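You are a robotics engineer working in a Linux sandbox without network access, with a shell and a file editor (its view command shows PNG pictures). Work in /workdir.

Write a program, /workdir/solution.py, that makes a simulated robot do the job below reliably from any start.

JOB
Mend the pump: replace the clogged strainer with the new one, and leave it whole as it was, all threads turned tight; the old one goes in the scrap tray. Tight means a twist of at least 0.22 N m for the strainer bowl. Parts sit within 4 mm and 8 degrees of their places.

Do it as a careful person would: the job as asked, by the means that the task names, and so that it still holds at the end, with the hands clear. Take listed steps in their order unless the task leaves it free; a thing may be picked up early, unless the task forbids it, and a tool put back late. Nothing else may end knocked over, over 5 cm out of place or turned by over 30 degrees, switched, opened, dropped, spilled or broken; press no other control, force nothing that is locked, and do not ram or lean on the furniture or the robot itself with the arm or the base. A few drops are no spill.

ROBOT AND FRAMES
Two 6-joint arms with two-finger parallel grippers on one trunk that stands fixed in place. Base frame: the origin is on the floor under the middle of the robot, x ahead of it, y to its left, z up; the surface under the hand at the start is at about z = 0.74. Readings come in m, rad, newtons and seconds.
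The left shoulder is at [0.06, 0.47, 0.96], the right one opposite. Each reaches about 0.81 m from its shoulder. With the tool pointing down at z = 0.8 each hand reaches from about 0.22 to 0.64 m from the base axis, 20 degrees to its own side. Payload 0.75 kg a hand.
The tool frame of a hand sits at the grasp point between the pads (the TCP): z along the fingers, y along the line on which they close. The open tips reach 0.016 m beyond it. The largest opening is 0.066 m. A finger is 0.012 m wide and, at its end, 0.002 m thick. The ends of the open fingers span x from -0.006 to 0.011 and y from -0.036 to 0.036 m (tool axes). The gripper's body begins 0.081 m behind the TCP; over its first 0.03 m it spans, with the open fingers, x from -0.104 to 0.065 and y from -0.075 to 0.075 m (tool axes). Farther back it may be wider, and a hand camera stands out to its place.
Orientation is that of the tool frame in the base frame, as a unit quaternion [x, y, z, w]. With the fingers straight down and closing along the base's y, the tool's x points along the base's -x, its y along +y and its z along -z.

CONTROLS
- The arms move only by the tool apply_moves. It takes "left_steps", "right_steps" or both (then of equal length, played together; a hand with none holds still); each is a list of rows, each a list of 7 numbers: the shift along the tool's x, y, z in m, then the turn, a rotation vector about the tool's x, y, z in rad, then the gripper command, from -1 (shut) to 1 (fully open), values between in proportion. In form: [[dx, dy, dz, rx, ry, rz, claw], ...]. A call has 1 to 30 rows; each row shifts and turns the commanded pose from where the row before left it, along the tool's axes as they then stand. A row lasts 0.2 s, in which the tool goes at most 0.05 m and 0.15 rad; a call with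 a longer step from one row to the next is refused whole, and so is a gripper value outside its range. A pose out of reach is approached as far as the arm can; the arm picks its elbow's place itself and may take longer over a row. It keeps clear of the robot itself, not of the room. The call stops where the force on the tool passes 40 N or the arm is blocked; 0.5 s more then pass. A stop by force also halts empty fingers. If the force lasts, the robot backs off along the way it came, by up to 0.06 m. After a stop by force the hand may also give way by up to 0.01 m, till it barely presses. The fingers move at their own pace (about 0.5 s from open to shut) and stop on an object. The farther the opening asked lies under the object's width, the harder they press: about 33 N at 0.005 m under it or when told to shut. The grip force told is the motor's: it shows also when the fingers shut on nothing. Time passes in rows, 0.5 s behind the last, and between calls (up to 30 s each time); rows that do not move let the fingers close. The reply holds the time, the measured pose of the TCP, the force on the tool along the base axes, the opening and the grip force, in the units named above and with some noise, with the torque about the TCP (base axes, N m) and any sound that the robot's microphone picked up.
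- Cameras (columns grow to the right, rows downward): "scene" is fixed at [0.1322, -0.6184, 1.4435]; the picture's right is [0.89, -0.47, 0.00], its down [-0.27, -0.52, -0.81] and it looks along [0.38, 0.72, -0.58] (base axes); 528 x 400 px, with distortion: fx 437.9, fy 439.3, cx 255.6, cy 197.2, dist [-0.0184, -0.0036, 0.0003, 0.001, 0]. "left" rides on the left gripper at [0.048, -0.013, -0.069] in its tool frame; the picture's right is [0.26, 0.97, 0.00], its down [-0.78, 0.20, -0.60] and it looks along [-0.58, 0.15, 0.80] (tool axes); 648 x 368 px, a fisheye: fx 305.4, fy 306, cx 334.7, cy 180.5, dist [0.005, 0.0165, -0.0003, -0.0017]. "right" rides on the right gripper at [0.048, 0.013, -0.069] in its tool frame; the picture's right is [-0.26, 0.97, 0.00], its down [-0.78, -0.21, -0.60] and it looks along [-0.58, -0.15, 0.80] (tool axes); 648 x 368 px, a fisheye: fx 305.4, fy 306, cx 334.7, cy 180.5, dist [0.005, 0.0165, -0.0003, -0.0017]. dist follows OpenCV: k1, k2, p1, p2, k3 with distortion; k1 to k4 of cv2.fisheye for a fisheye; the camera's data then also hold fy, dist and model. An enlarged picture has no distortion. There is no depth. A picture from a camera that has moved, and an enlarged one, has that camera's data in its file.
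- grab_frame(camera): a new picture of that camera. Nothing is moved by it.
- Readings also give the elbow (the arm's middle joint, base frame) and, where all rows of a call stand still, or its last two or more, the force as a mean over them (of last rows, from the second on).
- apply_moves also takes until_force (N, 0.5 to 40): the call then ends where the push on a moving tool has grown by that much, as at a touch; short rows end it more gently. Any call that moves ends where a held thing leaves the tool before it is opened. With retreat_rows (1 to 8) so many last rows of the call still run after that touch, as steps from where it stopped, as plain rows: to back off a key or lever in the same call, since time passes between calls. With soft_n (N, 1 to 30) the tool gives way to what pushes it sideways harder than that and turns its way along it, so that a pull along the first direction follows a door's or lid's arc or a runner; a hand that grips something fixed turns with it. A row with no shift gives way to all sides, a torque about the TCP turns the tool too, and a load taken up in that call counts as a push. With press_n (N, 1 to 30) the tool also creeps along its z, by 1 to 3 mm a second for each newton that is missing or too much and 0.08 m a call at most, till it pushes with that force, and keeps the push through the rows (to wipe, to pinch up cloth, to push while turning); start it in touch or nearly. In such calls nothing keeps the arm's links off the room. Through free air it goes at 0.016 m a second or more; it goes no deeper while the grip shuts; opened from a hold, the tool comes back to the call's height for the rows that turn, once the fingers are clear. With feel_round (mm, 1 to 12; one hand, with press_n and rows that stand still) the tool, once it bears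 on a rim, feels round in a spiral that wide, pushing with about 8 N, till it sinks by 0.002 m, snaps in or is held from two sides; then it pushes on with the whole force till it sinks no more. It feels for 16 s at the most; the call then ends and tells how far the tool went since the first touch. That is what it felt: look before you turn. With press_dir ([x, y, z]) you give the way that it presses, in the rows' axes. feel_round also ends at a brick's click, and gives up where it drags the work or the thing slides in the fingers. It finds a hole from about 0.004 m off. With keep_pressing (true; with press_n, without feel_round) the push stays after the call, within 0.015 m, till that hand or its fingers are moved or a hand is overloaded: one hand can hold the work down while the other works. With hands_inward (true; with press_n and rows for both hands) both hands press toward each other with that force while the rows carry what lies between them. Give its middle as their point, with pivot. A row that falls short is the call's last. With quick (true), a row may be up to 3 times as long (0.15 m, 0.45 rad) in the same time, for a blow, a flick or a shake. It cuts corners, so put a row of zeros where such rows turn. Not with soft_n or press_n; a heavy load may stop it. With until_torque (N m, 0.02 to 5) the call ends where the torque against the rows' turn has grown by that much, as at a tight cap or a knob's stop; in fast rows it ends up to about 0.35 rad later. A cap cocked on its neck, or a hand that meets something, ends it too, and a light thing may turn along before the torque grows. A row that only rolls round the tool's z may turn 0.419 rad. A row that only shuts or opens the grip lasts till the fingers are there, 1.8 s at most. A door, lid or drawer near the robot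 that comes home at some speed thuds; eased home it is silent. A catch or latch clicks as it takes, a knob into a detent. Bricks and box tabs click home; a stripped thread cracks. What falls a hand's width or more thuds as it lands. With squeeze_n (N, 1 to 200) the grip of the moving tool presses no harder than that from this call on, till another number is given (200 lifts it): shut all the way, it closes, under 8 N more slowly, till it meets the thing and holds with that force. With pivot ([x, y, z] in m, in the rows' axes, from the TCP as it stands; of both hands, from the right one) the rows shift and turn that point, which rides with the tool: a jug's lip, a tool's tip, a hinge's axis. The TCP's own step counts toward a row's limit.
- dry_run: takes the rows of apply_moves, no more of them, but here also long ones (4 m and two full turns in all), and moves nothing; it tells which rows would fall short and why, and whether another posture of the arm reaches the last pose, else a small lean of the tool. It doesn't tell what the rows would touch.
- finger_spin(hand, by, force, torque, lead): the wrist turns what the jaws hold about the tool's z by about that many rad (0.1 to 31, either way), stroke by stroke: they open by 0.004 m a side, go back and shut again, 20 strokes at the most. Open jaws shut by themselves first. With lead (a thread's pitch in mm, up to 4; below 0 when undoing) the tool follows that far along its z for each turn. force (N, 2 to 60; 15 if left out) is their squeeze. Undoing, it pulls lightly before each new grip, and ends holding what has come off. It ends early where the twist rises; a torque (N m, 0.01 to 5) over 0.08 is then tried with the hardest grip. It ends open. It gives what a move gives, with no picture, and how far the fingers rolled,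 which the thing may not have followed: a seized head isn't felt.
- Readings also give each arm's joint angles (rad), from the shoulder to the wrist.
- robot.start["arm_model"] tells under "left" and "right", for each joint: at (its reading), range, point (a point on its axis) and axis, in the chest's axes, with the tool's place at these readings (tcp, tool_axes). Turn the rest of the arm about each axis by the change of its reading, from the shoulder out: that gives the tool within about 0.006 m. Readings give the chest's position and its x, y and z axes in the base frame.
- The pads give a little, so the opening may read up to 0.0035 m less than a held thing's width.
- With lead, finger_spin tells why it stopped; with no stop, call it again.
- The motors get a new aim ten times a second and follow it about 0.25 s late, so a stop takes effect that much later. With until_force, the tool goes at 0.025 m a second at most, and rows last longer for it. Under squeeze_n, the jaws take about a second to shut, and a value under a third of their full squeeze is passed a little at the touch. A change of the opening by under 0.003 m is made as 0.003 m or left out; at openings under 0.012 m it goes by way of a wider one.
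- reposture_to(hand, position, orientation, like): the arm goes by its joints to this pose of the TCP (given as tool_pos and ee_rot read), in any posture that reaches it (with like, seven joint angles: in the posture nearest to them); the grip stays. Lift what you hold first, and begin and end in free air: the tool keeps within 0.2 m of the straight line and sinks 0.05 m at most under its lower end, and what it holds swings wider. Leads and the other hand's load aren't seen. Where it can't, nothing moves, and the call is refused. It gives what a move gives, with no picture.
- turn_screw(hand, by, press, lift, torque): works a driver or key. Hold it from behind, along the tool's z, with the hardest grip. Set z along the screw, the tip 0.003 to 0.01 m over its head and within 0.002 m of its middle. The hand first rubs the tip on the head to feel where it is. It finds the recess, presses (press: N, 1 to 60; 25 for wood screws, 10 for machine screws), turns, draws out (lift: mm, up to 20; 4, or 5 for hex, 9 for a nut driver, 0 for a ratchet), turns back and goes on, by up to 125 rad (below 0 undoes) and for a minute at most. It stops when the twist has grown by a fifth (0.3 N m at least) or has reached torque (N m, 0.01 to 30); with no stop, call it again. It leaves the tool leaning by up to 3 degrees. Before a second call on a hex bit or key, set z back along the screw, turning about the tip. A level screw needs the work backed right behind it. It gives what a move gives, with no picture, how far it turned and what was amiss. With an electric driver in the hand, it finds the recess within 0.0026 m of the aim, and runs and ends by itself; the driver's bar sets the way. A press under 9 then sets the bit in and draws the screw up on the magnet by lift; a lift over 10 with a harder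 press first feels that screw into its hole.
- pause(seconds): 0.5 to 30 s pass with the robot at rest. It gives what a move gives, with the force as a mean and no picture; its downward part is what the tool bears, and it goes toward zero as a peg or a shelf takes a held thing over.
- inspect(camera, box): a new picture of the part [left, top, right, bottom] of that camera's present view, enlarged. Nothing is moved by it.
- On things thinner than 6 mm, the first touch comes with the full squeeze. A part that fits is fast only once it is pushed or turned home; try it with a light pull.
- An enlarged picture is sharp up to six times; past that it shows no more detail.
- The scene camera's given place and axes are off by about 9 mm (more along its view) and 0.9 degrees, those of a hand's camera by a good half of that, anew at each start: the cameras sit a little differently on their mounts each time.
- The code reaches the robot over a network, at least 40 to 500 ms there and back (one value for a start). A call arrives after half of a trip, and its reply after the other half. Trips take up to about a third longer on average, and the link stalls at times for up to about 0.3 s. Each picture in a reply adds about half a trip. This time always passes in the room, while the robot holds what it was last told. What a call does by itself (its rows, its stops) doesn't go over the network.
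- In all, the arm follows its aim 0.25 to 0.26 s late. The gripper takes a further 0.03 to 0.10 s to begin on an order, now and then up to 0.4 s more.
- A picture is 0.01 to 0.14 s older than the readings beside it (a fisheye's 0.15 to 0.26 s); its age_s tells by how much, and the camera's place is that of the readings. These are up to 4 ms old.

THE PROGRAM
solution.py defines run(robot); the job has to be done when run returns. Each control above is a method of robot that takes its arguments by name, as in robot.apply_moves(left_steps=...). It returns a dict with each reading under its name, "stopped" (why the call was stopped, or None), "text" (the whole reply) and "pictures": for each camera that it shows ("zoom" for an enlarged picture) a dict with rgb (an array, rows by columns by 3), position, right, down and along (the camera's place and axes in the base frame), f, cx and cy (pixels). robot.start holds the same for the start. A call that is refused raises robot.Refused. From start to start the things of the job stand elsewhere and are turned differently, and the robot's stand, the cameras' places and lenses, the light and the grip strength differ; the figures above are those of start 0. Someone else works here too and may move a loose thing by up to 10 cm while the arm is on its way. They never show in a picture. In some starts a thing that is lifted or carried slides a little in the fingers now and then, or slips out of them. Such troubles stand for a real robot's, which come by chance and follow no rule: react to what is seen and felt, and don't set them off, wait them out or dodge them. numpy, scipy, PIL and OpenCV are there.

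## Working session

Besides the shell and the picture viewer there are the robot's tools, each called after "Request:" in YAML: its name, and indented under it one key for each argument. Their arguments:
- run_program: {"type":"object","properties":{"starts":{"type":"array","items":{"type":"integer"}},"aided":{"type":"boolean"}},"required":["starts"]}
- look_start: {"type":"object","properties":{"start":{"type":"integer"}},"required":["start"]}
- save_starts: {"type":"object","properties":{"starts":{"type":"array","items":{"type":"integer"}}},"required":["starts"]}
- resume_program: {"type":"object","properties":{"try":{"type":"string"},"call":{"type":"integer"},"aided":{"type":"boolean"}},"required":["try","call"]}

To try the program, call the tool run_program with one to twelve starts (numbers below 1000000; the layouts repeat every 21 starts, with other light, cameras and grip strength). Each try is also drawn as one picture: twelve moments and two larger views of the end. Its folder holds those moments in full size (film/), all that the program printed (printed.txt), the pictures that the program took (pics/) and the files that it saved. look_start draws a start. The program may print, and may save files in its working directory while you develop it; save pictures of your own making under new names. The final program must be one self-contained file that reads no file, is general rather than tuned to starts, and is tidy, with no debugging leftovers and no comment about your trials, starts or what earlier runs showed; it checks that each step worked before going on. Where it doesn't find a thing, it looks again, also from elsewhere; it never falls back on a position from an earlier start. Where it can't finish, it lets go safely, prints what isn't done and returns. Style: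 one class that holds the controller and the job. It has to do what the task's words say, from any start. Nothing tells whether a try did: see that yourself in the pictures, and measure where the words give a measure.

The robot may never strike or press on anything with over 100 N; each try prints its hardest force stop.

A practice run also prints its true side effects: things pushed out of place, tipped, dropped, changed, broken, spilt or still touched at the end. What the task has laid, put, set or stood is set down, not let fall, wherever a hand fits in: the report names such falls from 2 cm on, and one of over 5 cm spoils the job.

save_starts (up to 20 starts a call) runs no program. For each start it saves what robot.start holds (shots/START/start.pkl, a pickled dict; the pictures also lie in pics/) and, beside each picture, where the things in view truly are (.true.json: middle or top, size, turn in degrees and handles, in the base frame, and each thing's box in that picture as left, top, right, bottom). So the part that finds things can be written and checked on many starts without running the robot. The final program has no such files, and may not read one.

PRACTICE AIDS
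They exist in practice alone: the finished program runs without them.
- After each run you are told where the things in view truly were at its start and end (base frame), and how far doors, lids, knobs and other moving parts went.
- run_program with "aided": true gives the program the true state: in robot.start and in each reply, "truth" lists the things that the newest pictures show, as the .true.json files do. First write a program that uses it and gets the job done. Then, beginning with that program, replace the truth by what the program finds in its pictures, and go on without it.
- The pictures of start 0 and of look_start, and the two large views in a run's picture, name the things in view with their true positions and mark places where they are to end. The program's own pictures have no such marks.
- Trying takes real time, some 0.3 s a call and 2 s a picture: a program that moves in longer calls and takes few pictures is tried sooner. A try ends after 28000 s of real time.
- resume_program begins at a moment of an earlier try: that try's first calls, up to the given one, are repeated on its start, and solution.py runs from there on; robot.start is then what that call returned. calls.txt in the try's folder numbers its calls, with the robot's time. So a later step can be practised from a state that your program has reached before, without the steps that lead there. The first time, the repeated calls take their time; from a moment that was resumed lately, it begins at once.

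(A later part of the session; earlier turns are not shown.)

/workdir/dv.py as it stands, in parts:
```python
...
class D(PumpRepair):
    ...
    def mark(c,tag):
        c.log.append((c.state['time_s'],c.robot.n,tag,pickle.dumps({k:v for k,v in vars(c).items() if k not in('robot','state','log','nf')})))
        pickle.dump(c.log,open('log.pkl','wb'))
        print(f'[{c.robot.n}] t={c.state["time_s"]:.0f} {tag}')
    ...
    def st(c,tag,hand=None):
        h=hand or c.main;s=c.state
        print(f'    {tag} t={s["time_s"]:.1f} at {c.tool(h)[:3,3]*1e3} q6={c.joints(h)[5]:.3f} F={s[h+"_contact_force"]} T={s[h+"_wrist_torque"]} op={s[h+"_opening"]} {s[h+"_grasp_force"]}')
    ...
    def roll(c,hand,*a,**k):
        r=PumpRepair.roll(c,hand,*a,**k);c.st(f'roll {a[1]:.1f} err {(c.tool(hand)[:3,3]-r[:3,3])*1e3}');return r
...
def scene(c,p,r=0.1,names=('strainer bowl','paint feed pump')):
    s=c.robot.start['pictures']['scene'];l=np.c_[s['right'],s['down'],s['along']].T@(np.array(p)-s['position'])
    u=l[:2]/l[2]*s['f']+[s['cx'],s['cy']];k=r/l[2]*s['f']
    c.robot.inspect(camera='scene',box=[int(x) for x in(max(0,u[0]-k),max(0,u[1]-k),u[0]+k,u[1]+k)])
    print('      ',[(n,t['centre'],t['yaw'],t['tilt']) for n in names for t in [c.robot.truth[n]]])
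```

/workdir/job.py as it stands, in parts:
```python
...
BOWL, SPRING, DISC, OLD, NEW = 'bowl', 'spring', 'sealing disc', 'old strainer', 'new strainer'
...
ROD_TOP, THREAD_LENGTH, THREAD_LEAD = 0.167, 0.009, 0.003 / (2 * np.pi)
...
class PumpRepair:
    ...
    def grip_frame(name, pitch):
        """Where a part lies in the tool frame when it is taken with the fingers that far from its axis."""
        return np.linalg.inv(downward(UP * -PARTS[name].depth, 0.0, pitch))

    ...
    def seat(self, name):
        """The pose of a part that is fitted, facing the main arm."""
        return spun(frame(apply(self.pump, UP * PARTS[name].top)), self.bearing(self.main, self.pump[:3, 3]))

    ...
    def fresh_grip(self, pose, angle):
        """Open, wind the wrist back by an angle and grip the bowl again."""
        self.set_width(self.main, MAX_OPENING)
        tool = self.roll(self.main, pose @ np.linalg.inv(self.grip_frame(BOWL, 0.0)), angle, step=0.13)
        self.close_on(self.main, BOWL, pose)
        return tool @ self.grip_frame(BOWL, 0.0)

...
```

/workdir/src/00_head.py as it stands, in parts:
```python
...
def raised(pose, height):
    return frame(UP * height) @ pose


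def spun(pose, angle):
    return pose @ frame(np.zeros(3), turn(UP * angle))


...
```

```bash
cd /workdir && cat src/60_hands.py src/70_job.py dv.py solution.py build.py
```

```text
    # ---- handling

    def check_grip(self):
        held = self.held
        if held and self.state[held.hand + '_opening'] < 2 * PARTS[held.name].radius - 0.008:
            self.where[held.name], self.held = self.tool(held.hand) @ held.grip, None
            raise RuntimeError(f'the {held.name} slipped out of the fingers')

    def close_on(self, hand, name, pose):
        part = PARTS[name]
        self.set_width(hand, 0.0, part.squeeze)
        if abs(self.state[hand + '_opening'] - 2 * part.radius + 0.001) > 0.004:
            self.set_width(hand, MAX_OPENING)
            raise RuntimeError(f'the fingers missed the {name}')
        return np.linalg.inv(self.tool(hand)) @ pose

    def let_go(self, hand):
        self.held = None
        self.set_width(hand, MAX_OPENING)

    def hover(self, hand, name, tool):
        """The pose from which a part is measured before it is taken with the pose `tool`."""
        return self.within_reach(hand, tool @ frame(UP * -(PARTS[name].depth + 0.032)), -0.004)

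    def reach_for(self, hand, name, pose, pitch):
        """Measure a part from close by and put the open fingers round it; return its pose."""
        grip = np.linalg.inv(self.grip_frame(name, pitch))
        self.travel(hand, self.hover(hand, name, pose @ grip))
        pose = self.measure(hand, name, pose)
        self.move(hand, pose @ grip @ frame(UP * -(PARTS[name].depth + 0.022)), pose @ grip, step=0.007)
        self.settle(hand, pose @ grip)
        return pose

    def pick(self, name, hand, pitch):
        grip = self.grip_frame(name, pitch)
        pose = self.reach_for(hand, name, self.stance(hand, self.where[name], grip, name) @ grip, pitch)
        self.where[name] = pose
        self.held = SimpleNamespace(name=name, hand=hand, pitch=pitch, grip=self.close_on(hand, name, pose))
        del self.where[name]
        self.move(hand, raised(self.tool(hand), 0.045), step=0.008)

    def put(self, spot, ground):
        """Stand the held part on a spot, if that shows the ground expected there; tell whether it did."""
        held = self.held
        hand, name, part = held.hand, held.name, PARTS[held.name]
        tool = self.stance(hand, spot, self.grip_frame(name, held.pitch), name)
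        spot = tool @ self.grip_frame(name, held.pitch)
        self.travel(hand, self.within_reach(hand, raised(spot, 0.045) @ np.linalg.inv(held.grip)))
        if not self.shows(self.look(hand), ground, spot, part.radius + 0.012, spot[2, 3] - part.height - self.table):
            return False
        self.measure_grip()
        tool = spot @ np.linalg.inv(held.grip)
        self.move(hand, raised(tool, 0.012), step=0.008)
        self.move(hand, raised(tool, -0.002), step=0.003)
        self.where[name] = spot
        self.let_go(hand)
        self.move(hand, self.hover(hand, name, self.tool(hand)), step=0.007)
        self.where[name] = self.measure(hand, name, spot)
        return True

    def park(self, *holds):
        """Stand the held part on the bench, where it can be taken up again in any of some holds."""
        held = self.held
        for _ in range(5):
            spot = self.free_spot(held.name, [(held.hand, held.pitch), *holds])
            if spot is None:
                return False
            if self.put(spot, 'bench'):
                return True
            self.bare &= np.linalg.norm(GRID - spot[:2, 3], axis=-1) > 0.03
        return False

    def take(self, name, hold=None):
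        """Take a loose part from the bench in the hold asked for, or else in the simplest that reaches it."""
        self.locate(name, hold[0] if hold else next(self.holds(name, [self.where[name]]), [self.nearer(self.where[name])])[0])
        options = list(self.holds(name, [self.where[name]]))
        if not options:
            raise RuntimeError(f'neither hand can reach the {name}')
        self.pick(name, *(hold if hold in options else options[0]))

    def regrip(self, name, holds):
        """Get a part into the first of some holds that can be had, by way of the bench if need be."""
        for _ in range(3):
            if not self.held:
                self.take(name)
            if (self.held.hand, self.held.pitch) in holds:
                return
            hold = next((hold for hold in holds if self.park(hold)), None)
            if not hold:
                break
            self.take(name, hold)
        raise RuntimeError(f'the {name} could not be passed on')

    # ---- work on the rod

    def seat(self, name):
        """The pose of a part that is fitted, facing the main arm."""
        return spun(frame(apply(self.pump, UP * PARTS[name].top)), self.bearing(self.main, self.pump[:3, 3]))

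    def note_rod(self, name, pose):
        if name != SPRING:
            self.pump[:3, 3] = pose[:3, 3] - UP * PARTS[name].top

    def headroom(self, name):
        """How far above its seat a part is clear of the rod and of the other parts on it."""
        stack = max([ROD_TOP] + [PARTS[other].top for other in self.fitted if other != name])
        return stack + 0.013 + PARTS[name].height - PARTS[name].top

    def leaning(self, pose):
        """The tool pose for the held part, tipped about the part's foot as far as the arm's length demands."""
        held = self.held
        foot = apply(pose, UP * -PARTS[held.name].height)
        axis = unit(np.cross(UP, self.shoulder(held.hand) - foot))
        tools = np.array([frame(foot, turn(axis * lean)) @ frame(-foot) @ pose @ np.linalg.inv(held.grip) for lean in np.arange(0, 0.3, 0.003)])
        return tools[np.argmax(self.stretch(held.hand, tools) < REACH)]

    def lift_off(self, pose):
        """Draw the held part, now at `pose`, straight up and off the rod."""
        name = self.held.name
        rise = self.seat(name)[2, 3] + self.headroom(name) - pose[2, 3]
        self.move(self.main, *[self.leaning(raised(pose, height)) for height in np.linspace(0, rise, 7)[1:]], step=0.006)

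    def pull_off(self, name):
        hand = self.main
        pose = self.reach_for(hand, name, self.seat(name), 0.0)
        self.note_rod(name, pose)
        grip = self.close_on(hand, name, pose)
        if name == BOWL:
            pose = self.unscrew(grip)
        self.held = SimpleNamespace(name=name, hand=hand, pitch=0.0, grip=np.linalg.inv(self.tool(hand)) @ pose)
        self.fitted.remove(name)
        self.lift_off(pose)

    def unscrew(self, grip):
        """Turn the gripped bowl out stroke by stroke until it follows a light pull; return its pose."""
        hand, pose, angle = self.main, self.seat(BOWL), STROKE / 2
        for stroke in range(12):
            tool = self.roll(hand, pose @ np.linalg.inv(self.grip_frame(BOWL, 0.0)), angle, THREAD_LEAD)
            pose = tool @ self.grip_frame(BOWL, 0.0)
            if pose[2, 3] - self.seat(BOWL)[2, 3] > THREAD_LENGTH - 0.002:
                before = self.tool(hand)
                self.move(hand, raised(before, 0.008), step=0.002)
                if self.tool(hand)[2, 3] - before[2, 3] > 0.0045:
                    return self.tool(hand) @ grip
                self.move(hand, before)
                pose[2, 3] = min(pose[2, 3], self.seat(BOWL)[2, 3] + THREAD_LENGTH)
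            pose, angle = self.fresh_grip(pose, -STROKE), STROKE
        raise RuntimeError('the bowl does not come free')

    def fresh_grip(self, pose, angle):
        """Open, wind the wrist back by an angle and grip the bowl again."""
        self.set_width(self.main, MAX_OPENING)
        tool = self.roll(self.main, pose @ np.linalg.inv(self.grip_frame(BOWL, 0.0)), angle, step=0.13)
        self.close_on(self.main, BOWL, pose)
        return tool @ self.grip_frame(BOWL, 0.0)

    def slide_on(self, name):
        """Lower the held part onto the rod; return its pose."""
        hand, seat, headroom = self.main, self.seat(name), self.headroom(name)
        self.travel(hand, self.leaning(raised(seat, headroom + 0.01)))
        self.measure_grip()
        self.move(hand, self.leaning(raised(seat, headroom - 0.005)), step=0.005)
        self.settle(hand, self.leaning(raised(seat, headroom - 0.005)))
        last = (THREAD_LENGTH if name == BOWL else 0) - 0.002
        for height in np.linspace(headroom - 0.005, last, int(headroom / 0.018) + 2)[1:]:
            goal = self.leaning(raised(seat, height))
            self.move(hand, goal, step=0.004, until_force=25)
            if self.tool(hand)[2, 3] - goal[2, 3] > 0.007:
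                break
        pose = self.measure_grip()
        miss = pose[:3, 3] - raised(seat, last + 0.002)[:3, 3]
        if np.hypot(*miss[:2]) > 0.004 or miss[2] > 0.005:
            self.lift_off(raised(seat, pose[2, 3] - seat[2, 3]))
            raise RuntimeError(f'the {name} did not go home on the rod')
        return pose

    def screw_in(self):
        """Turn the bowl back to find the start of its thread, then forward until it is tight."""
        hand, grip = self.main, self.held.grip
        tool = self.roll(hand, raised(self.seat(BOWL), THREAD_LENGTH - 0.002) @ np.linalg.inv(grip), STROKE / 2)
        self.held = None
        self.fitted.append(BOWL)
        for stroke in range(9):
            tool = self.roll(hand, tool, -STROKE, THREAD_LEAD, step=0.05, until_torque=0.2)
            if self.state['stopped']:
                break
            pose = raised(spun(self.seat(BOWL), -STROKE / 2), max(THREAD_LENGTH - 0.002 - (stroke + 1) * STROKE * THREAD_LEAD, 0))
            tool = self.fresh_grip(pose, STROKE) @ np.linalg.inv(self.grip_frame(BOWL, 0.0))
        self.tighten()

    def tighten(self):
        pass

    # ---- the job

    def prepare(self):
        """Calibrate both arms and find the pump, the tray and the new strainer."""
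        for hand in SIDE:
            self.anchor(hand)
        self.go_home('right')
        views = []
        for hand in SIDE:
            own = self.survey(hand)
            self.calibrate(hand, own)
            views += own
        image = self.top_view(views)
        self.pump = self.pump_guesses(views, image)[0]
        self.main = self.nearer(self.pump)
        self.map_bare(image)
        top, score = self.best_top(views, NEW, [PARTS[NEW].height, PARTS[NEW].height + PEG_BOARD])
        if score < 0.4 or not self.map_tray(views):
            raise RuntimeError('the new strainer or the scrap tray is not to be seen')
        self.where[NEW] = frame(top)

    def set_aside(self, name):
        if name in self.fitted:
            self.pull_off(name)
        if self.held and not self.park():
            raise RuntimeError(f'there is no room for the {name} on the bench')

    def scrap(self, name):
        if name in self.fitted:
            self.pull_off(name)
        spots = self.tray_spots()
        self.regrip(name, list(islice(self.holds(name, spots), 4)))
        hand, grip = self.held.hand, self.grip_frame(name, self.held.pitch)
        spot = next(spot for least in GAPS for spot in spots if self.stance(hand, spot, grip, name, least) is not None)
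        if not self.put(spot, 'red'):
            self.locate_tray(hand)
            raise RuntimeError('the scrap tray has been moved')

    def refit(self, name):
        hand = self.main
        self.regrip(name, [(hand, 0.0)])
        pose = self.slide_on(name)
        if name == BOWL:
            self.screw_in()
        else:
            self.fitted.append(name)
        self.let_go(hand)
        self.move(hand, self.hover(hand, name, self.tool(hand)), step=0.007)
        pose = self.measure(hand, name, self.seat(name))
        if np.linalg.norm(pose[:3, 3] - self.seat(name)[:3, 3]) > 0.005:
            raise RuntimeError(f'the {name} does not sit right')

    def back_off(self):
        """After a setback, bring the working hand into free air."""
        hand = self.busy
        if self.held:
            pose = self.tool(hand) @ self.held.grip
            on_rod = np.linalg.norm(pose[:2, 3] - self.pump[:2, 3]) < 0.02
            self.lift_off(pose) if on_rod else self.move(hand, self.within_reach(hand, raised(self.tool(hand), 0.03)))
        elif hand:
            self.set_width(hand, MAX_OPENING)
            self.move(hand, self.within_reach(hand, self.tool(hand) @ frame(UP * -0.04)), step=0.01)

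    def work(self):
        setbacks = 0
        while self.todo:
            step, name = self.todo[0]
            try:
                getattr(self, step)(name)
                self.todo, setbacks = self.todo[1:], 0
            except RuntimeError as trouble:
                setbacks += 1
                if setbacks > 4:
                    raise
                print(f'Trying again: {trouble}.')
                self.back_off()
        self.go_home(self.main)

    def run(self):
        self.prepare()
        self.work()


def run(robot):
    PumpRepair(robot).run()
import sys,pickle,copy,time,traceback
sys.path.insert(0,'/workdir')
import job
from job import *
np.set_printoptions(precision=2,suppress=True,linewidth=200)
TRUE={BOWL:'strainer bowl',DISC:'sealing disc',OLD:'clogged strainer',NEW:'new strainer',SPRING:'spring'}
class Spy:
    def __init__(s,robot,start=None):
        s.r=robot;s.start=start or robot.start;s.n=0;s.truth={};s.Refused=robot.Refused;s.t=0
    def __getattr__(s,k):
        def f(**a):
            s.n+=1
            r=getattr(s.r,k)(**a);s.t=r.get('time_s',s.t)
            for t in r.get('truth',[]): s.truth[t['name']]=t
            txt=[l for l in r['text'].split('\n') if any(w in l.lower() for w in('sound','heard','stopp','left the','leaves','slip','short'))]
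            if r.get('stopped') or txt: print(f'  !! call {s.n} t={s.t} {k} stopped={r.get("stopped")}',' | '.join(txt)[:300])
            return r
        return f
KEYS=['offsets','command','mount','camera','width','table','table_tint','bare','pump','tray','main','where','fitted','held','busy']
class D(PumpRepair):
    verbose=True
    def __init__(c,robot,resume=None):
        now=robot.start;c.log=[];c.nf=0
        start=pickle.load(open(f'/workdir/runs/{resume}/start.pkl','rb')) if resume else now
        pickle.dump(dict(start),open('start.pkl','wb'))
        PumpRepair.__init__(c,Spy(robot,start))
        if resume:
            c.state.update(now)
            log=pickle.load(open(f'/workdir/runs/{resume}/log.pkl','rb'))
            e=min(reversed(log),key=lambda e:abs(e[0]-now['time_s']));print('resume',e[0],now['time_s'],e[2])
            c.robot.n=e[1]
            for k,v in pickle.loads(e[3]).items(): setattr(c,k,v)
            c.log=[x for x in log if x[0]<=e[0]]
    def mark(c,tag):
        c.log.append((c.state['time_s'],c.robot.n,tag,pickle.dumps({k:v for k,v in vars(c).items() if k not in('robot','state','log','nf')})))
        pickle.dump(c.log,open('log.pkl','wb'))
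        print(f'[{c.robot.n}] t={c.state["time_s"]:.0f} {tag}')
    def fit(c,view,name,pose,reach,spread):
        r=PumpRepair.fit(c,view,name,pose,reach,spread);f=r[0]
        l=np.linalg.inv(view.tool)@f;d=np.linalg.inv(pose)@f
        t=c.robot.truth.get(TRUE[name]);ts=''
        if t: ts=f" true{(f[:3,3]-np.r_[t['centre'][:2],t['foot_top_z'][1]])*1e3} tilt {t['tilt']}"
        print(f'    fit#{c.nf} {name} q={r[1]:.2f} c={r[2]:.2f} d={d[:3,3]*1e3} {np.degrees(d[:2,2])} at {f[:3,3]*1e3} tilt {np.degrees(f[:2,2])}{ts}')
        im=view.rgb.copy()
        for p in c.trace(view,name,f)[1]:
            if np.abs(p).max()<5000: cv2.circle(im,tuple(np.round(p*16).astype(int)),28,(0,255,0),-1,cv2.LINE_AA,4)
        cv2.imwrite(f'fit{c.nf:02d}.jpg',cv2.resize(im[...,::-1],(324,324),interpolation=cv2.INTER_AREA))
        pickle.dump((c.pack(view),name,pose,reach,spread,r,t),open(f'fit{c.nf:02d}.pkl','wb'));c.nf+=1
        return r
    def pack(c,view):
        v=copy.copy(view);v.cache={};v.rgb=cv2.imencode('.jpg',view.rgb,[1,96,cv2.IMWRITE_JPEG_SAMPLING_FACTOR,cv2.IMWRITE_JPEG_SAMPLING_FACTOR_444])[1];return v
    def best_top(c,views,name,heights,grid=GRID):
        r=PumpRepair.best_top(c,views,name,heights,grid);print(f'    top {name} {r[0]*1e3} {r[1]:.2f} n={len(views)}')
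        if len(views)<10: pickle.dump(([c.pack(v) for v in views],name,heights,grid[0,0],r,dict(c.robot.truth)),open(f'top{c.robot.n}.pkl','wb'))
        return r
    def top_view(c,views):
        pickle.dump((dict(c.robot.start),[c.pack(v) for v in views],c.offsets,c.camera,c.mount,c.robot.truth),open('survey.pkl','wb'))
        return PumpRepair.top_view(c,views)
    def calibrate(c,hand,views):
        PumpRepair.calibrate(c,hand,views);print('  cal',hand,np.degrees(c.offsets[hand]),c.camera[hand][:3,3]*1e3,c.mount[hand][:3,3]*1e3)
    def st(c,tag,hand=None):
        h=hand or c.main;s=c.state
        print(f'    {tag} t={s["time_s"]:.1f} at {c.tool(h)[:3,3]*1e3} q6={c.joints(h)[5]:.3f} F={s[h+"_contact_force"]} T={s[h+"_wrist_torque"]} op={s[h+"_opening"]} {s[h+"_grasp_force"]}')
    def move(c,hand,*goals,**k):
        r=PumpRepair.move(c,hand,*goals,**k)
        e=(c.tool(hand)[:3,3]-goals[-1][:3,3])*1e3
        if 'until_force' in k or np.abs(e).max()>3.5: print(f'      move err {e} F={c.state[hand+"_contact_force"]}')
        return r
    def roll(c,hand,*a,**k):
        r=PumpRepair.roll(c,hand,*a,**k);c.st(f'roll {a[1]:.1f} err {(c.tool(hand)[:3,3]-r[:3,3])*1e3}');return r
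def wrap(n):
    f=getattr(D,n)
    def g(c,*a,**k):
        c.mark(n+' '+' '.join(str(x) if not isinstance(x,np.ndarray) else str((x[:3,3] if x.ndim==2 else x).round(3).tolist()) for x in a if not isinstance(x,list)))
        return f(c,*a,**k)
    setattr(D,n,g)
for n in ['set_aside','scrap','refit','pick','put','slide_on','screw_in','tighten','locate','locate_tray']:
    if hasattr(D,n): wrap(n)
def scene(c,p,r=0.1,names=('strainer bowl','paint feed pump')):
    s=c.robot.start['pictures']['scene'];l=np.c_[s['right'],s['down'],s['along']].T@(np.array(p)-s['position'])
    u=l[:2]/l[2]*s['f']+[s['cx'],s['cy']];k=r/l[2]*s['f']
    c.robot.inspect(camera='scene',box=[int(x) for x in(max(0,u[0]-k),max(0,u[1]-k),u[0]+k,u[1]+k)])
    print('      ',[(n,t['centre'],t['yaw'],t['tilt']) for n in names for t in [c.robot.truth[n]]])
import sys
sys.path.insert(0,'/workdir')
from dv import *
def run(robot):
    c=D(robot,'022_start1');h=c.main
    try:
        print(c.held.grip*1e3);c.st('start');scene(c,[.42,.2,.88])
        tool=raised(c.seat(BOWL), THREAD_LENGTH - 0.002) @ np.linalg.inv(c.held.grip)
        for k in range(10):
            tool=c.roll(h,tool,0.25);scene(c,[.42,.2,.88])
    except Exception: traceback.print_exc(file=sys.stdout)
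import glob
open('/workdir/job.py','w').write(''.join(open(f).read() for f in sorted(glob.glob('/workdir/src/*.py'))))
```

View /workdir/start0/pics/000_scene.png

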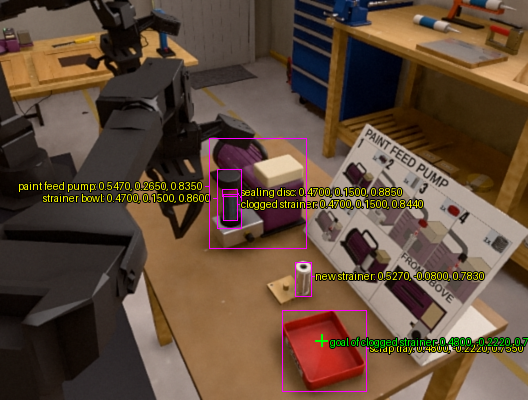

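```bash
cd /workdir && cat runs/023_start1/printed.txt | cut -c1-260; ls runs/023_start1 runs/023_start1/pics | head -40; tail -30 runs/022_start1/printed.txt | cut -c1-260
```

```text
resume 1073.1 1074.0 screw_in 
[[-999.84   10.25  -14.38   -0.78]
 [  10.54  999.73  -20.57   -1.07]
 [  14.17  -20.72 -999.69  -12.7 ]
 [   0.      0.      0.   1000.  ]]
    start t=1074.0 at [418.47 200.03 923.79] q6=-0.043 F=[-4.1, 4.7, 1.1] T=[-0.03, -0.08, -0.03] op=0.0509 30.0
       [('strainer bowl', [0.42, 0.2, 0.869], -32.0, 0), ('paint feed pump', [0.497, 0.315, 0.835], -90.0, 0)]
    roll 0.2 err [-4.02  1.99  3.07] t=1076.9 at [413.31 201.74 922.57] q6=0.158 F=[-6.3, 5.1, 5.0] T=[0.32, 0.11, -0.69] op=0.0499 26.9
       [('strainer bowl', [0.42, 0.2, 0.869], -32.0, 0), ('paint feed pump', [0.497, 0.315, 0.835], -90.0, 0)]
    roll 0.2 err [-1.06  0.63  3.99] t=1079.5 at [416.03 200.29 923.48] q6=0.409 F=[-2.7, 3.2, 4.3] T=[0.41, 0.24, -0.78] op=0.0502 27.4
       [('strainer bowl', [0.42, 0.2, 0.869], -32.0, 0), ('paint feed pump', [0.497, 0.315, 0.835], -90.0, 0)]
    roll 0.2 err [-4.01 -0.74  3.32] t=1082.1 at [412.87 198.78 922.81] q6=0.675 F=[-13.0, 8.3, -0.2] T=[-0.29, -0.34, -0.52] op=0.0502 27.1
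       [('strainer bowl', [0.42, 0.2, 0.869], -32.0, 0), ('paint feed pump', [0.497, 0.315, 0.835], -90.0, 0)]
    roll 0.2 err [-3.11 -0.19  3.3 ] t=1084.7 at [413.61 199.14 922.8 ] q6=0.926 F=[-9.4, 5.7, -1.2] T=[0.01, 0.06, -0.6] op=0.0499 25.8
       [('strainer bowl', [0.42, 0.2, 0.869], -32.0, 0), ('paint feed pump', [0.497, 0.315, 0.835], -90.0, 0)]
    roll 0.2 err [-3.42 -2.44  3.96] t=1087.4 at [413.19 196.67 923.46] q6=1.196 F=[-4.0, 0.6, 4.4] T=[0.15, -0.02, -0.5] op=0.0497 25.8
       [('strainer bowl', [0.42, 0.2, 0.869], -32.0, 0), ('paint feed pump', [0.497, 0.315, 0.835], -90.0, 0)]
    roll 0.2 err [-6.02 -7.25  3.89] t=1090.0 at [410.53 191.61 923.38] q6=1.446 F=[-6.7, -0.3, 2.5] T=[-0.2, -0.33, -0.66] op=0.0482 28.9
       [('strainer bowl', [0.42, 0.2, 0.869], -32.0, 0), ('paint feed pump', [0.497, 0.315, 0.835], -90.0, 0)]
    roll 0.2 err [ -7.38 -13.57   3.21] t=1093.1 at [409.18 185.03 922.7 ] q6=1.706 F=[-0.6, -12.0, 2.4] T=[0.54, 0.33, -0.55] op=0.0442 29.6
       [('strainer bowl', [0.42, 0.2, 0.869], -32.0, 0), ('paint feed pump', [0.497, 0.315, 0.835], -90.0, 0)]
Traceback (most recent call last):
  File "solution.py", line 10, in run
    tool=c.roll(h,tool,0.25);scene(c,[.42,.2,.88])
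  File "/workdir/dv.py", line 70, in roll
    r=PumpRepair.roll(c,hand,*a,**k);c.st(f'roll {a[1]:.1f} err {(c.tool(hand)[:3,3]-r[:3,3])*1e3}');return r
  File "/workdir/job.py", line 248, in roll
    self.follow(hand, path, **options)
    ~~~~~~~~~~~^^^^^^^^^^^^^^^^^^^^^^^
  File "/workdir/job.py", line 212, in follow
    return all(self.send(hand, commands[i:i + 30], **options) for i in range(0, len(commands), 30))
  File "/workdir/job.py", line 212, in <genexpr>
    return all(self.send(hand, commands[i:i + 30], **options) for i in range(0, len(commands), 30))
               ~~~~~~~~~^^^^^^^^^^^^^^^^^^^^^^^^^^^^^^^^^^^^^
  File "/workdir/job.py", line 200, in send
    self.check_grip()
    ~~~~~~~~~~~~~~~^^
  File "/workdir/job.py", line 790, in check_grip
    raise RuntimeError(f'the {held.name} slipped out of the fingers')
RuntimeError: the bowl slipped out of the fingers
runs/023_start1:
calls.txt
film
film.png
pics
printed.txt
solution.py
start.pkl

runs/023_start1/pics:
440_zoom.json
440_zoom.png
441_zoom.json
441_zoom.png
443_zoom.json
443_zoom.png
445_zoom.json
445_zoom.png
447_zoom.json
447_zoom.png
449_zoom.json
449_zoom.png
451_zoom.json
451_zoom.png
453_zoom.json
453_zoom.png
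456_zoom.json
456_zoom.png
[394] t=1099 locate bowl left
    top bowl [421.13 197.23 877.  ] 0.50 n=1
Trying again: neither hand can reach the bowl.
      move err [-2.5   4.23  9.27] F=[-5.2, 4.4, -7.6]
[400] t=1114 refit bowl
[400] t=1114 locate bowl left
    top bowl [420.13 198.23 877.  ] 0.50 n=1
Trying again: neither hand can reach the bowl.
      move err [-2.18  2.62 10.21] F=[5.3, -4.6, 6.0]
[405] t=1122 refit bowl
[405] t=1122 locate bowl left
    top bowl [420.13 198.23 877.  ] 0.50 n=1
Traceback (most recent call last):
  File "solution.py", line 10, in run
    try: c.work()
         ~~~~~~^^
  File "/workdir/job.py", line 1045, in work
    getattr(self, step)(name)
    ~~~~~~~~~~~~~~~~~~~^^^^^^
  File "/workdir/dv.py", line 75, in g
    return f(c,*a,**k)
  File "/workdir/job.py", line 1017, in refit
    self.regrip(name, [(hand, 0.0)])
    ~~~~~~~~~~~^^^^^^^^^^^^^^^^^^^^^
  File "/workdir/job.py", line 868, in regrip
    self.take(name)
    ~~~~~~~~~^^^^^^
  File "/workdir/job.py", line 861, in take
    raise RuntimeError(f'neither hand can reach the {name}')
RuntimeError: neither hand can reach the bowl
```

```bash
cd /workdir && cat > solution.py <<'E'
import sys
sys.path.insert(0,'/workdir')
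from dv import *
def run(robot):
    c=D(robot,'022_start1');h=c.main
    try:
        c.st('start');scene(c,[.42,.2,.88])
        tool=raised(c.seat(BOWL), THREAD_LENGTH - 0.002) @ np.linalg.inv(c.held.grip)
        for k in range(6):
            tool=c.roll(h,tool,-0.4,THREAD_LEAD,step=0.05);scene(c,[.42,.2,.88])
            if abs(c.state[h+'_wrist_torque'][2])>0.45: break
    except Exception: traceback.print_exc(file=sys.stdout)
E
grep -n "thread\|went\|moving" runs/022_start1/printed.txt | head; tail -5 runs/022_start1/calls.txt | cut -c1-200
```

```text
404 1120.2 s apply_moves
405 1122.5 s apply_moves
406 1125.5 s apply_moves
407 1126.8 s pause
408 1127.2 s inspect
```

Request:
resume_program:
  try: "022_start1"
  call: 385
  aided: true

```text
start 1: the program ran to its end; ended at 1098 s after 13 calls; force stops 0; side effects: fp bowl is still touched; picture: runs/024_start1/film.png
truly, at the start (base frame, m): new strainer middle [0.355, -0.013, 0.775], turned -108.0 degrees; sealing disc middle [0.42, 0.2, 0.885], turned -90.0 degrees; strainer bowl middle [0.42, 0.2, 0.86], turned -90.0 degrees; clogged strainer middle [0.42, 0.2, 0.844], turned -90.0 degrees; scrap top [0.369, -0.157, 0.744], turned -69.0 degrees; scrap tray middle [0.369, -0.157, 0.755], turned -69.0 degrees; paint feed pump middle [0.497, 0.315, 0.835], turned -90.0 degrees
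truly, at the end (base frame, m): new strainer middle [0.419, 0.199, 0.844], turned -85.0 degrees; sealing disc middle [0.42, 0.199, 0.885], turned -72.0 degrees; spring middle [0.419, 0.199, 0.903], turned -86.0 degrees; strainer bowl middle [0.42, 0.2, 0.868], turned -168.0 degrees; clogged strainer middle [0.372, -0.168, 0.779], turned 55.0 degrees; scrap top [0.369, -0.157, 0.744], turned -69.0 degrees; paint feed pump middle [0.497, 0.315, 0.835], turned -90.0 degrees; pump leaflet middle [0.689, -0.065, 0.873], turned -90.0 degrees; scrap tray middle [0.369, -0.157, 0.755], turned -69.0 degrees
resume 1073.1 1074.0 screw_in 
    start t=1074.0 at [418.47 200.03 923.79] q6=-0.043 F=[-3.1, 3.5, 1.1] T=[-0.02, -0.13, -0.06] op=0.0509 29.4
       [('strainer bowl', [0.42, 0.2, 0.869], -32.0, 0), ('paint feed pump', [0.497, 0.315, 0.835], -90.0, 0)]
    roll -0.4 err [0.24 0.37 3.69] t=1078.1 at [418.2  200.05 922.99] q6=-0.449 F=[-4.5, 3.2, 1.1] T=[0.05, -0.46, 0.04] op=0.0509 29.3
       [('strainer bowl', [0.42, 0.2, 0.869], -54.0, 0), ('paint feed pump', [0.497, 0.315, 0.835], -90.0, 0)]
    roll -0.4 err [0.23 0.54 3.53] t=1081.9 at [418.51 199.99 922.64] q6=-0.847 F=[4.1, -2.6, 8.0] T=[0.43, 0.24, -0.03] op=0.0509 29.6
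       [('strainer bowl', [0.42, 0.2, 0.868], -77.0, 0), ('paint feed pump', [0.497, 0.315, 0.835], -90.0, 0)]
    roll -0.4 err [-0.2   0.36  3.75] t=1085.7 at [418.29 199.47 922.67] q6=-1.247 F=[-10.6, 7.9, -1.0] T=[-0.27, -0.64, 0.04] op=0.0509 28.9
       [('strainer bowl', [0.42, 0.2, 0.868], -100.0, 0), ('paint feed pump', [0.497, 0.315, 0.835], -90.0, 0)]
    roll -0.4 err [0.44 1.16 3.35] t=1089.5 at [418.99 199.88 922.08] q6=-1.636 F=[-11.4, 7.7, -2.9] T=[-0.42, -0.69, 0.1] op=0.0506 28.8
       [('strainer bowl', [0.42, 0.2, 0.868], -122.0, 0), ('paint feed pump', [0.497, 0.315, 0.835], -90.0, 0)]
    roll -0.4 err [0.28 0.93 3.48] t=1093.4 at [418.73 199.27 922.02] q6=-2.031 F=[5.2, -2.0, 10.3] T=[0.4, 0.56, -0.06] op=0.0506 28.9
       [('strainer bowl', [0.42, 0.2, 0.868], -145.0, 0), ('paint feed pump', [0.497, 0.315, 0.835], -90.0, 0)]
    roll -0.4 err [0.33 1.71 3.13] t=1097.2 at [418.54 199.73 921.48] q6=-2.420 F=[-6.2, 4.5, -1.7] T=[-0.07, -0.22, 0.04] op=0.0506 28.7
       [('strainer bowl', [0.42, 0.2, 0.868], -168.0, 0), ('paint feed pump', [0.497, 0.315, 0.835], -90.0, 0)]
```

```bash
cd /workdir && grep -n "roll\|set_aside bowl" runs/021_start1/printed.txt | head -20 | cut -c1-200; cat > solution.py <<'E'
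import sys
sys.path.insert(0,'/workdir')
from dv import *
def run(robot):
    c=D(robot,'022_start1');h=c.main
    try:
        c.st('start')
        tool=raised(c.seat(BOWL), THREAD_LENGTH - 0.002) @ np.linalg.inv(c.held.grip)
        tool=c.roll(h,tool,-2.5,THREAD_LEAD,step=0.1);scene(c,[.42,.2,.88])
        c.held=None;c.fitted.append(BOWL)
        turned=2.5
        G=np.linalg.inv(c.grip_frame(BOWL,0.0))
        for s in range(5):
            pose=raised(spun(c.seat(BOWL),-2.5),max(THREAD_LENGTH-0.001-turned*THREAD_LEAD,0))
            tool=c.fresh_grip(pose,5.0)@G;c.st('regrip');c.mark(f'stroke {s}')
            n=1 if s<2 else 25
            for k in range(n):
                tool=c.roll(h,tool,-5.0/n,THREAD_LEAD,step=0.1);turned+=5.0/n
                print('      turned',round(turned,2))
                if abs(c.state[h+'_wrist_torque'][2])>0.2: break
            scene(c,[.42,.2,.88])
            if abs(c.state[h+'_wrist_torque'][2])>0.2: break
        c.mark('tight')
        for k in range(12):
            tool=c.roll(h,tool,-0.04,0,step=0.1);scene(c,[.42,.2,.88])
    except Exception: traceback.print_exc(file=sys.stdout)
E
```

```text
4:[88] t=246 set_aside bowl
6:    roll 2.5 err [ 1.13 -0.5   0.07] t=290.8 at [417.56 198.9  916.81] q6=2.497 F=[10.8, -6.3, 1.8] T=[0.1, 0.57, -0.07] op=0.0506 29.4
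7:    roll -5.0 err [-0.43  0.81 -1.02] t=302.2 at [416.   200.21 915.72] q6=-2.504 F=[-7.0, 4.1, -3.3] T=[-0.1, -0.22, 0.02] op=0.0655 0.0
8:    roll 5.0 err [ 0.77  1.69 -0.02] t=314.8 at [417.19 201.09 919.11] q6=2.492 F=[0.0, 0.7, -0.4] T=[-0.11, -0.41, 0.03] op=0.0509 30.1
9:    roll -5.0 err [-0.45  0.12 -0.54] t=326.2 at [415.97 199.52 918.59] q6=-2.505 F=[-1.9, 0.5, -3.5] T=[-0.15, -0.28, 0.05] op=0.066 0.0
10:    roll 5.0 err [0.82 1.65 0.19] t=338.8 at [417.25 201.05 921.71] q6=2.492 F=[-9.5, 6.7, -7.6] T=[-0.25, -0.27, 0.03] op=0.0504 28.4
11:    roll -5.0 err [-0.28 -0.01  0.4 ] t=350.2 at [416.14 199.39 921.92] q6=-2.509 F=[-6.7, 4.0, -3.7] T=[-0.14, -0.28, 0.04] op=0.066 0.1
12:    roll 5.0 err [1.09 1.21 0.89] t=362.8 at [417.51 200.62 924.8 ] q6=2.486 F=[-2.1, 2.3, 0.5] T=[-0.17, -0.29, -0.01] op=0.0511 29.8
14:    roll -5.0 err [0.23 0.08 0.32] t=378.4 at [416.65 199.48 924.23] q6=-2.509 F=[-0.4, -0.2, -0.7] T=[0.05, 0.04, 0.01] op=0.066 0.2
15:    roll 5.0 err [ 2.12 -0.69  2.87] t=390.9 at [418.54 198.72 929.17] q6=2.492 F=[5.4, -4.1, 2.5] T=[0.2, 0.22, -0.05] op=0.0499 29.7
```

Request:
resume_program:
  try: "022_start1"
  call: 385
  aided: true

```text
start 1: the program ran to its end; ended at 1253 s after 81 calls; force stops 0; side effects: fp bowl is still touched; picture: runs/025_start1/film.png
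truly, at the start (base frame, m): new strainer middle [0.355, -0.013, 0.775], turned -108.0 degrees; sealing disc middle [0.42, 0.2, 0.885], turned -90.0 degrees; strainer bowl middle [0.42, 0.2, 0.86], turned -90.0 degrees; clogged strainer middle [0.42, 0.2, 0.844], turned -90.0 degrees; scrap top [0.369, -0.157, 0.744], turned -69.0 degrees; scrap tray middle [0.369, -0.157, 0.755], turned -69.0 degrees; paint feed pump middle [0.497, 0.315, 0.835], turned -90.0 degrees
truly, at the end (base frame, m): new strainer middle [0.42, 0.199, 0.844], turned -85.0 degrees; sealing disc middle [0.42, 0.199, 0.885], turned -72.0 degrees; spring middle [0.419, 0.199, 0.903], turned -86.0 degrees; strainer bowl middle [0.42, 0.2, 0.86], turned -35.0 degrees; clogged strainer middle [0.372, -0.168, 0.779], turned 55.0 degrees; scrap top [0.369, -0.157, 0.744], turned -69.0 degrees; paint feed pump middle [0.497, 0.315, 0.835], turned -90.0 degrees; pump leaflet middle [0.689, -0.065, 0.873], turned -90.0 degrees; scrap tray middle [0.369, -0.157, 0.755], turned -69.0 degrees
 0.315, 0.835], -90.0, 0)]
    roll -0.0 err [0.13 0.75 0.58] t=1232.4 at [417.68 199.52 913.23] q6=1.198 F=[2.5, -3.0, 1.9] T=[0.38, 0.37, 0.33] op=0.0514 29.9
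       [('strainer bowl', [0.42, 0.2, 0.86], -25.0, 0), ('paint feed pump', [0.497, 0.315, 0.835], -90.0, 0)]
    roll -0.0 err [0.13 0.75 0.58] t=1234.6 at [417.69 199.51 913.23] q6=1.160 F=[-5.2, 2.3, 0.2] T=[0.2, -0.06, 0.38] op=0.0514 30.0
       [('strainer bowl', [0.42, 0.2, 0.86], -28.0, 0), ('paint feed pump', [0.497, 0.315, 0.835], -90.0, 0)]
    roll -0.0 err [-0.06 -0.05  0.82] t=1236.9 at [417.49 198.72 913.47] q6=1.118 F=[-5.6, 2.9, -0.1] T=[-0.19, -0.28, 0.41] op=0.0514 30.2
       [('strainer bowl', [0.42, 0.2, 0.86], -30.0, 0), ('paint feed pump', [0.497, 0.315, 0.835], -90.0, 0)]
    roll -0.0 err [-0.54  0.31  0.25] t=1239.1 at [417.01 199.08 912.91] q6=1.080 F=[-6.0, 3.1, 0.2] T=[-0.11, -0.3, 0.38] op=0.0514 30.3
       [('strainer bowl', [0.42, 0.2, 0.86], -32.0, 0), ('paint feed pump', [0.497, 0.315, 0.835], -90.0, 0)]
    roll -0.0 err [-0.    1.02  0.25] t=1241.3 at [417.55 199.79 912.91] q6=1.041 F=[1.2, -0.8, 0.0] T=[0.2, 0.2, 0.46] op=0.0511 29.6
       [('strainer bowl', [0.42, 0.2, 0.86], -34.0, 0), ('paint feed pump', [0.497, 0.315, 0.835], -90.0, 0)]
    roll -0.0 err [-0.    1.02  0.25] t=1243.5 at [417.55 199.79 912.91] q6=1.025 F=[-1.2, 0.2, -0.1] T=[0.27, 0.22, 0.77] op=0.0511 30.4
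       [('strainer bowl', [0.42, 0.2, 0.86], -35.0, 0), ('paint feed pump', [0.497, 0.315, 0.835], -90.0, 0)]
    roll -0.0 err [-0.27  0.98  0.26] t=1245.7 at [417.28 199.75 912.91] q6=0.959 F=[2.8, -1.9, 2.8] T=[0.11, 0.33, 0.37] op=0.0506 28.4
       [('strainer bowl', [0.42, 0.2, 0.86], -35.0, 0), ('paint feed pump', [0.497, 0.315, 0.835], -90.0, 0)]
    roll -0.0 err [-1.36  0.2   0.26] t=1247.9 at [416.19 198.97 912.92] q6=0.926 F=[-5.5, 2.7, 0.7] T=[-0.13, -0.14, 0.5] op=0.0504 27.2
       [('strainer bowl', [0.42, 0.2, 0.86], -35.0, 0), ('paint feed pump', [0.497, 0.315, 0.835], -90.0, 0)]
    roll -0.0 err [-1.45  0.27  0.6 ] t=1250.1 at [416.11 199.04 913.25] q6=0.882 F=[-2.5, 1.5, 1.0] T=[-0.02, -0.03, 0.38] op=0.0499 26.3
       [('strainer bowl', [0.42, 0.2, 0.86], -35.0, 0), ('paint feed pump', [0.497, 0.315, 0.835], -90.0, 0)]
    roll -0.0 err [-1.11  0.72  0.59] t=1252.4 at [416.44 199.49 913.24] q6=0.835 F=[-10.9, 7.2, -1.3] T=[-0.2, -0.29, 0.37] op=0.0499 25.7
       [('strainer bowl', [0.42, 0.2, 0.86], -35.0, 0), ('paint feed pump', [0.497, 0.315, 0.835], -90.0, 0)]
```

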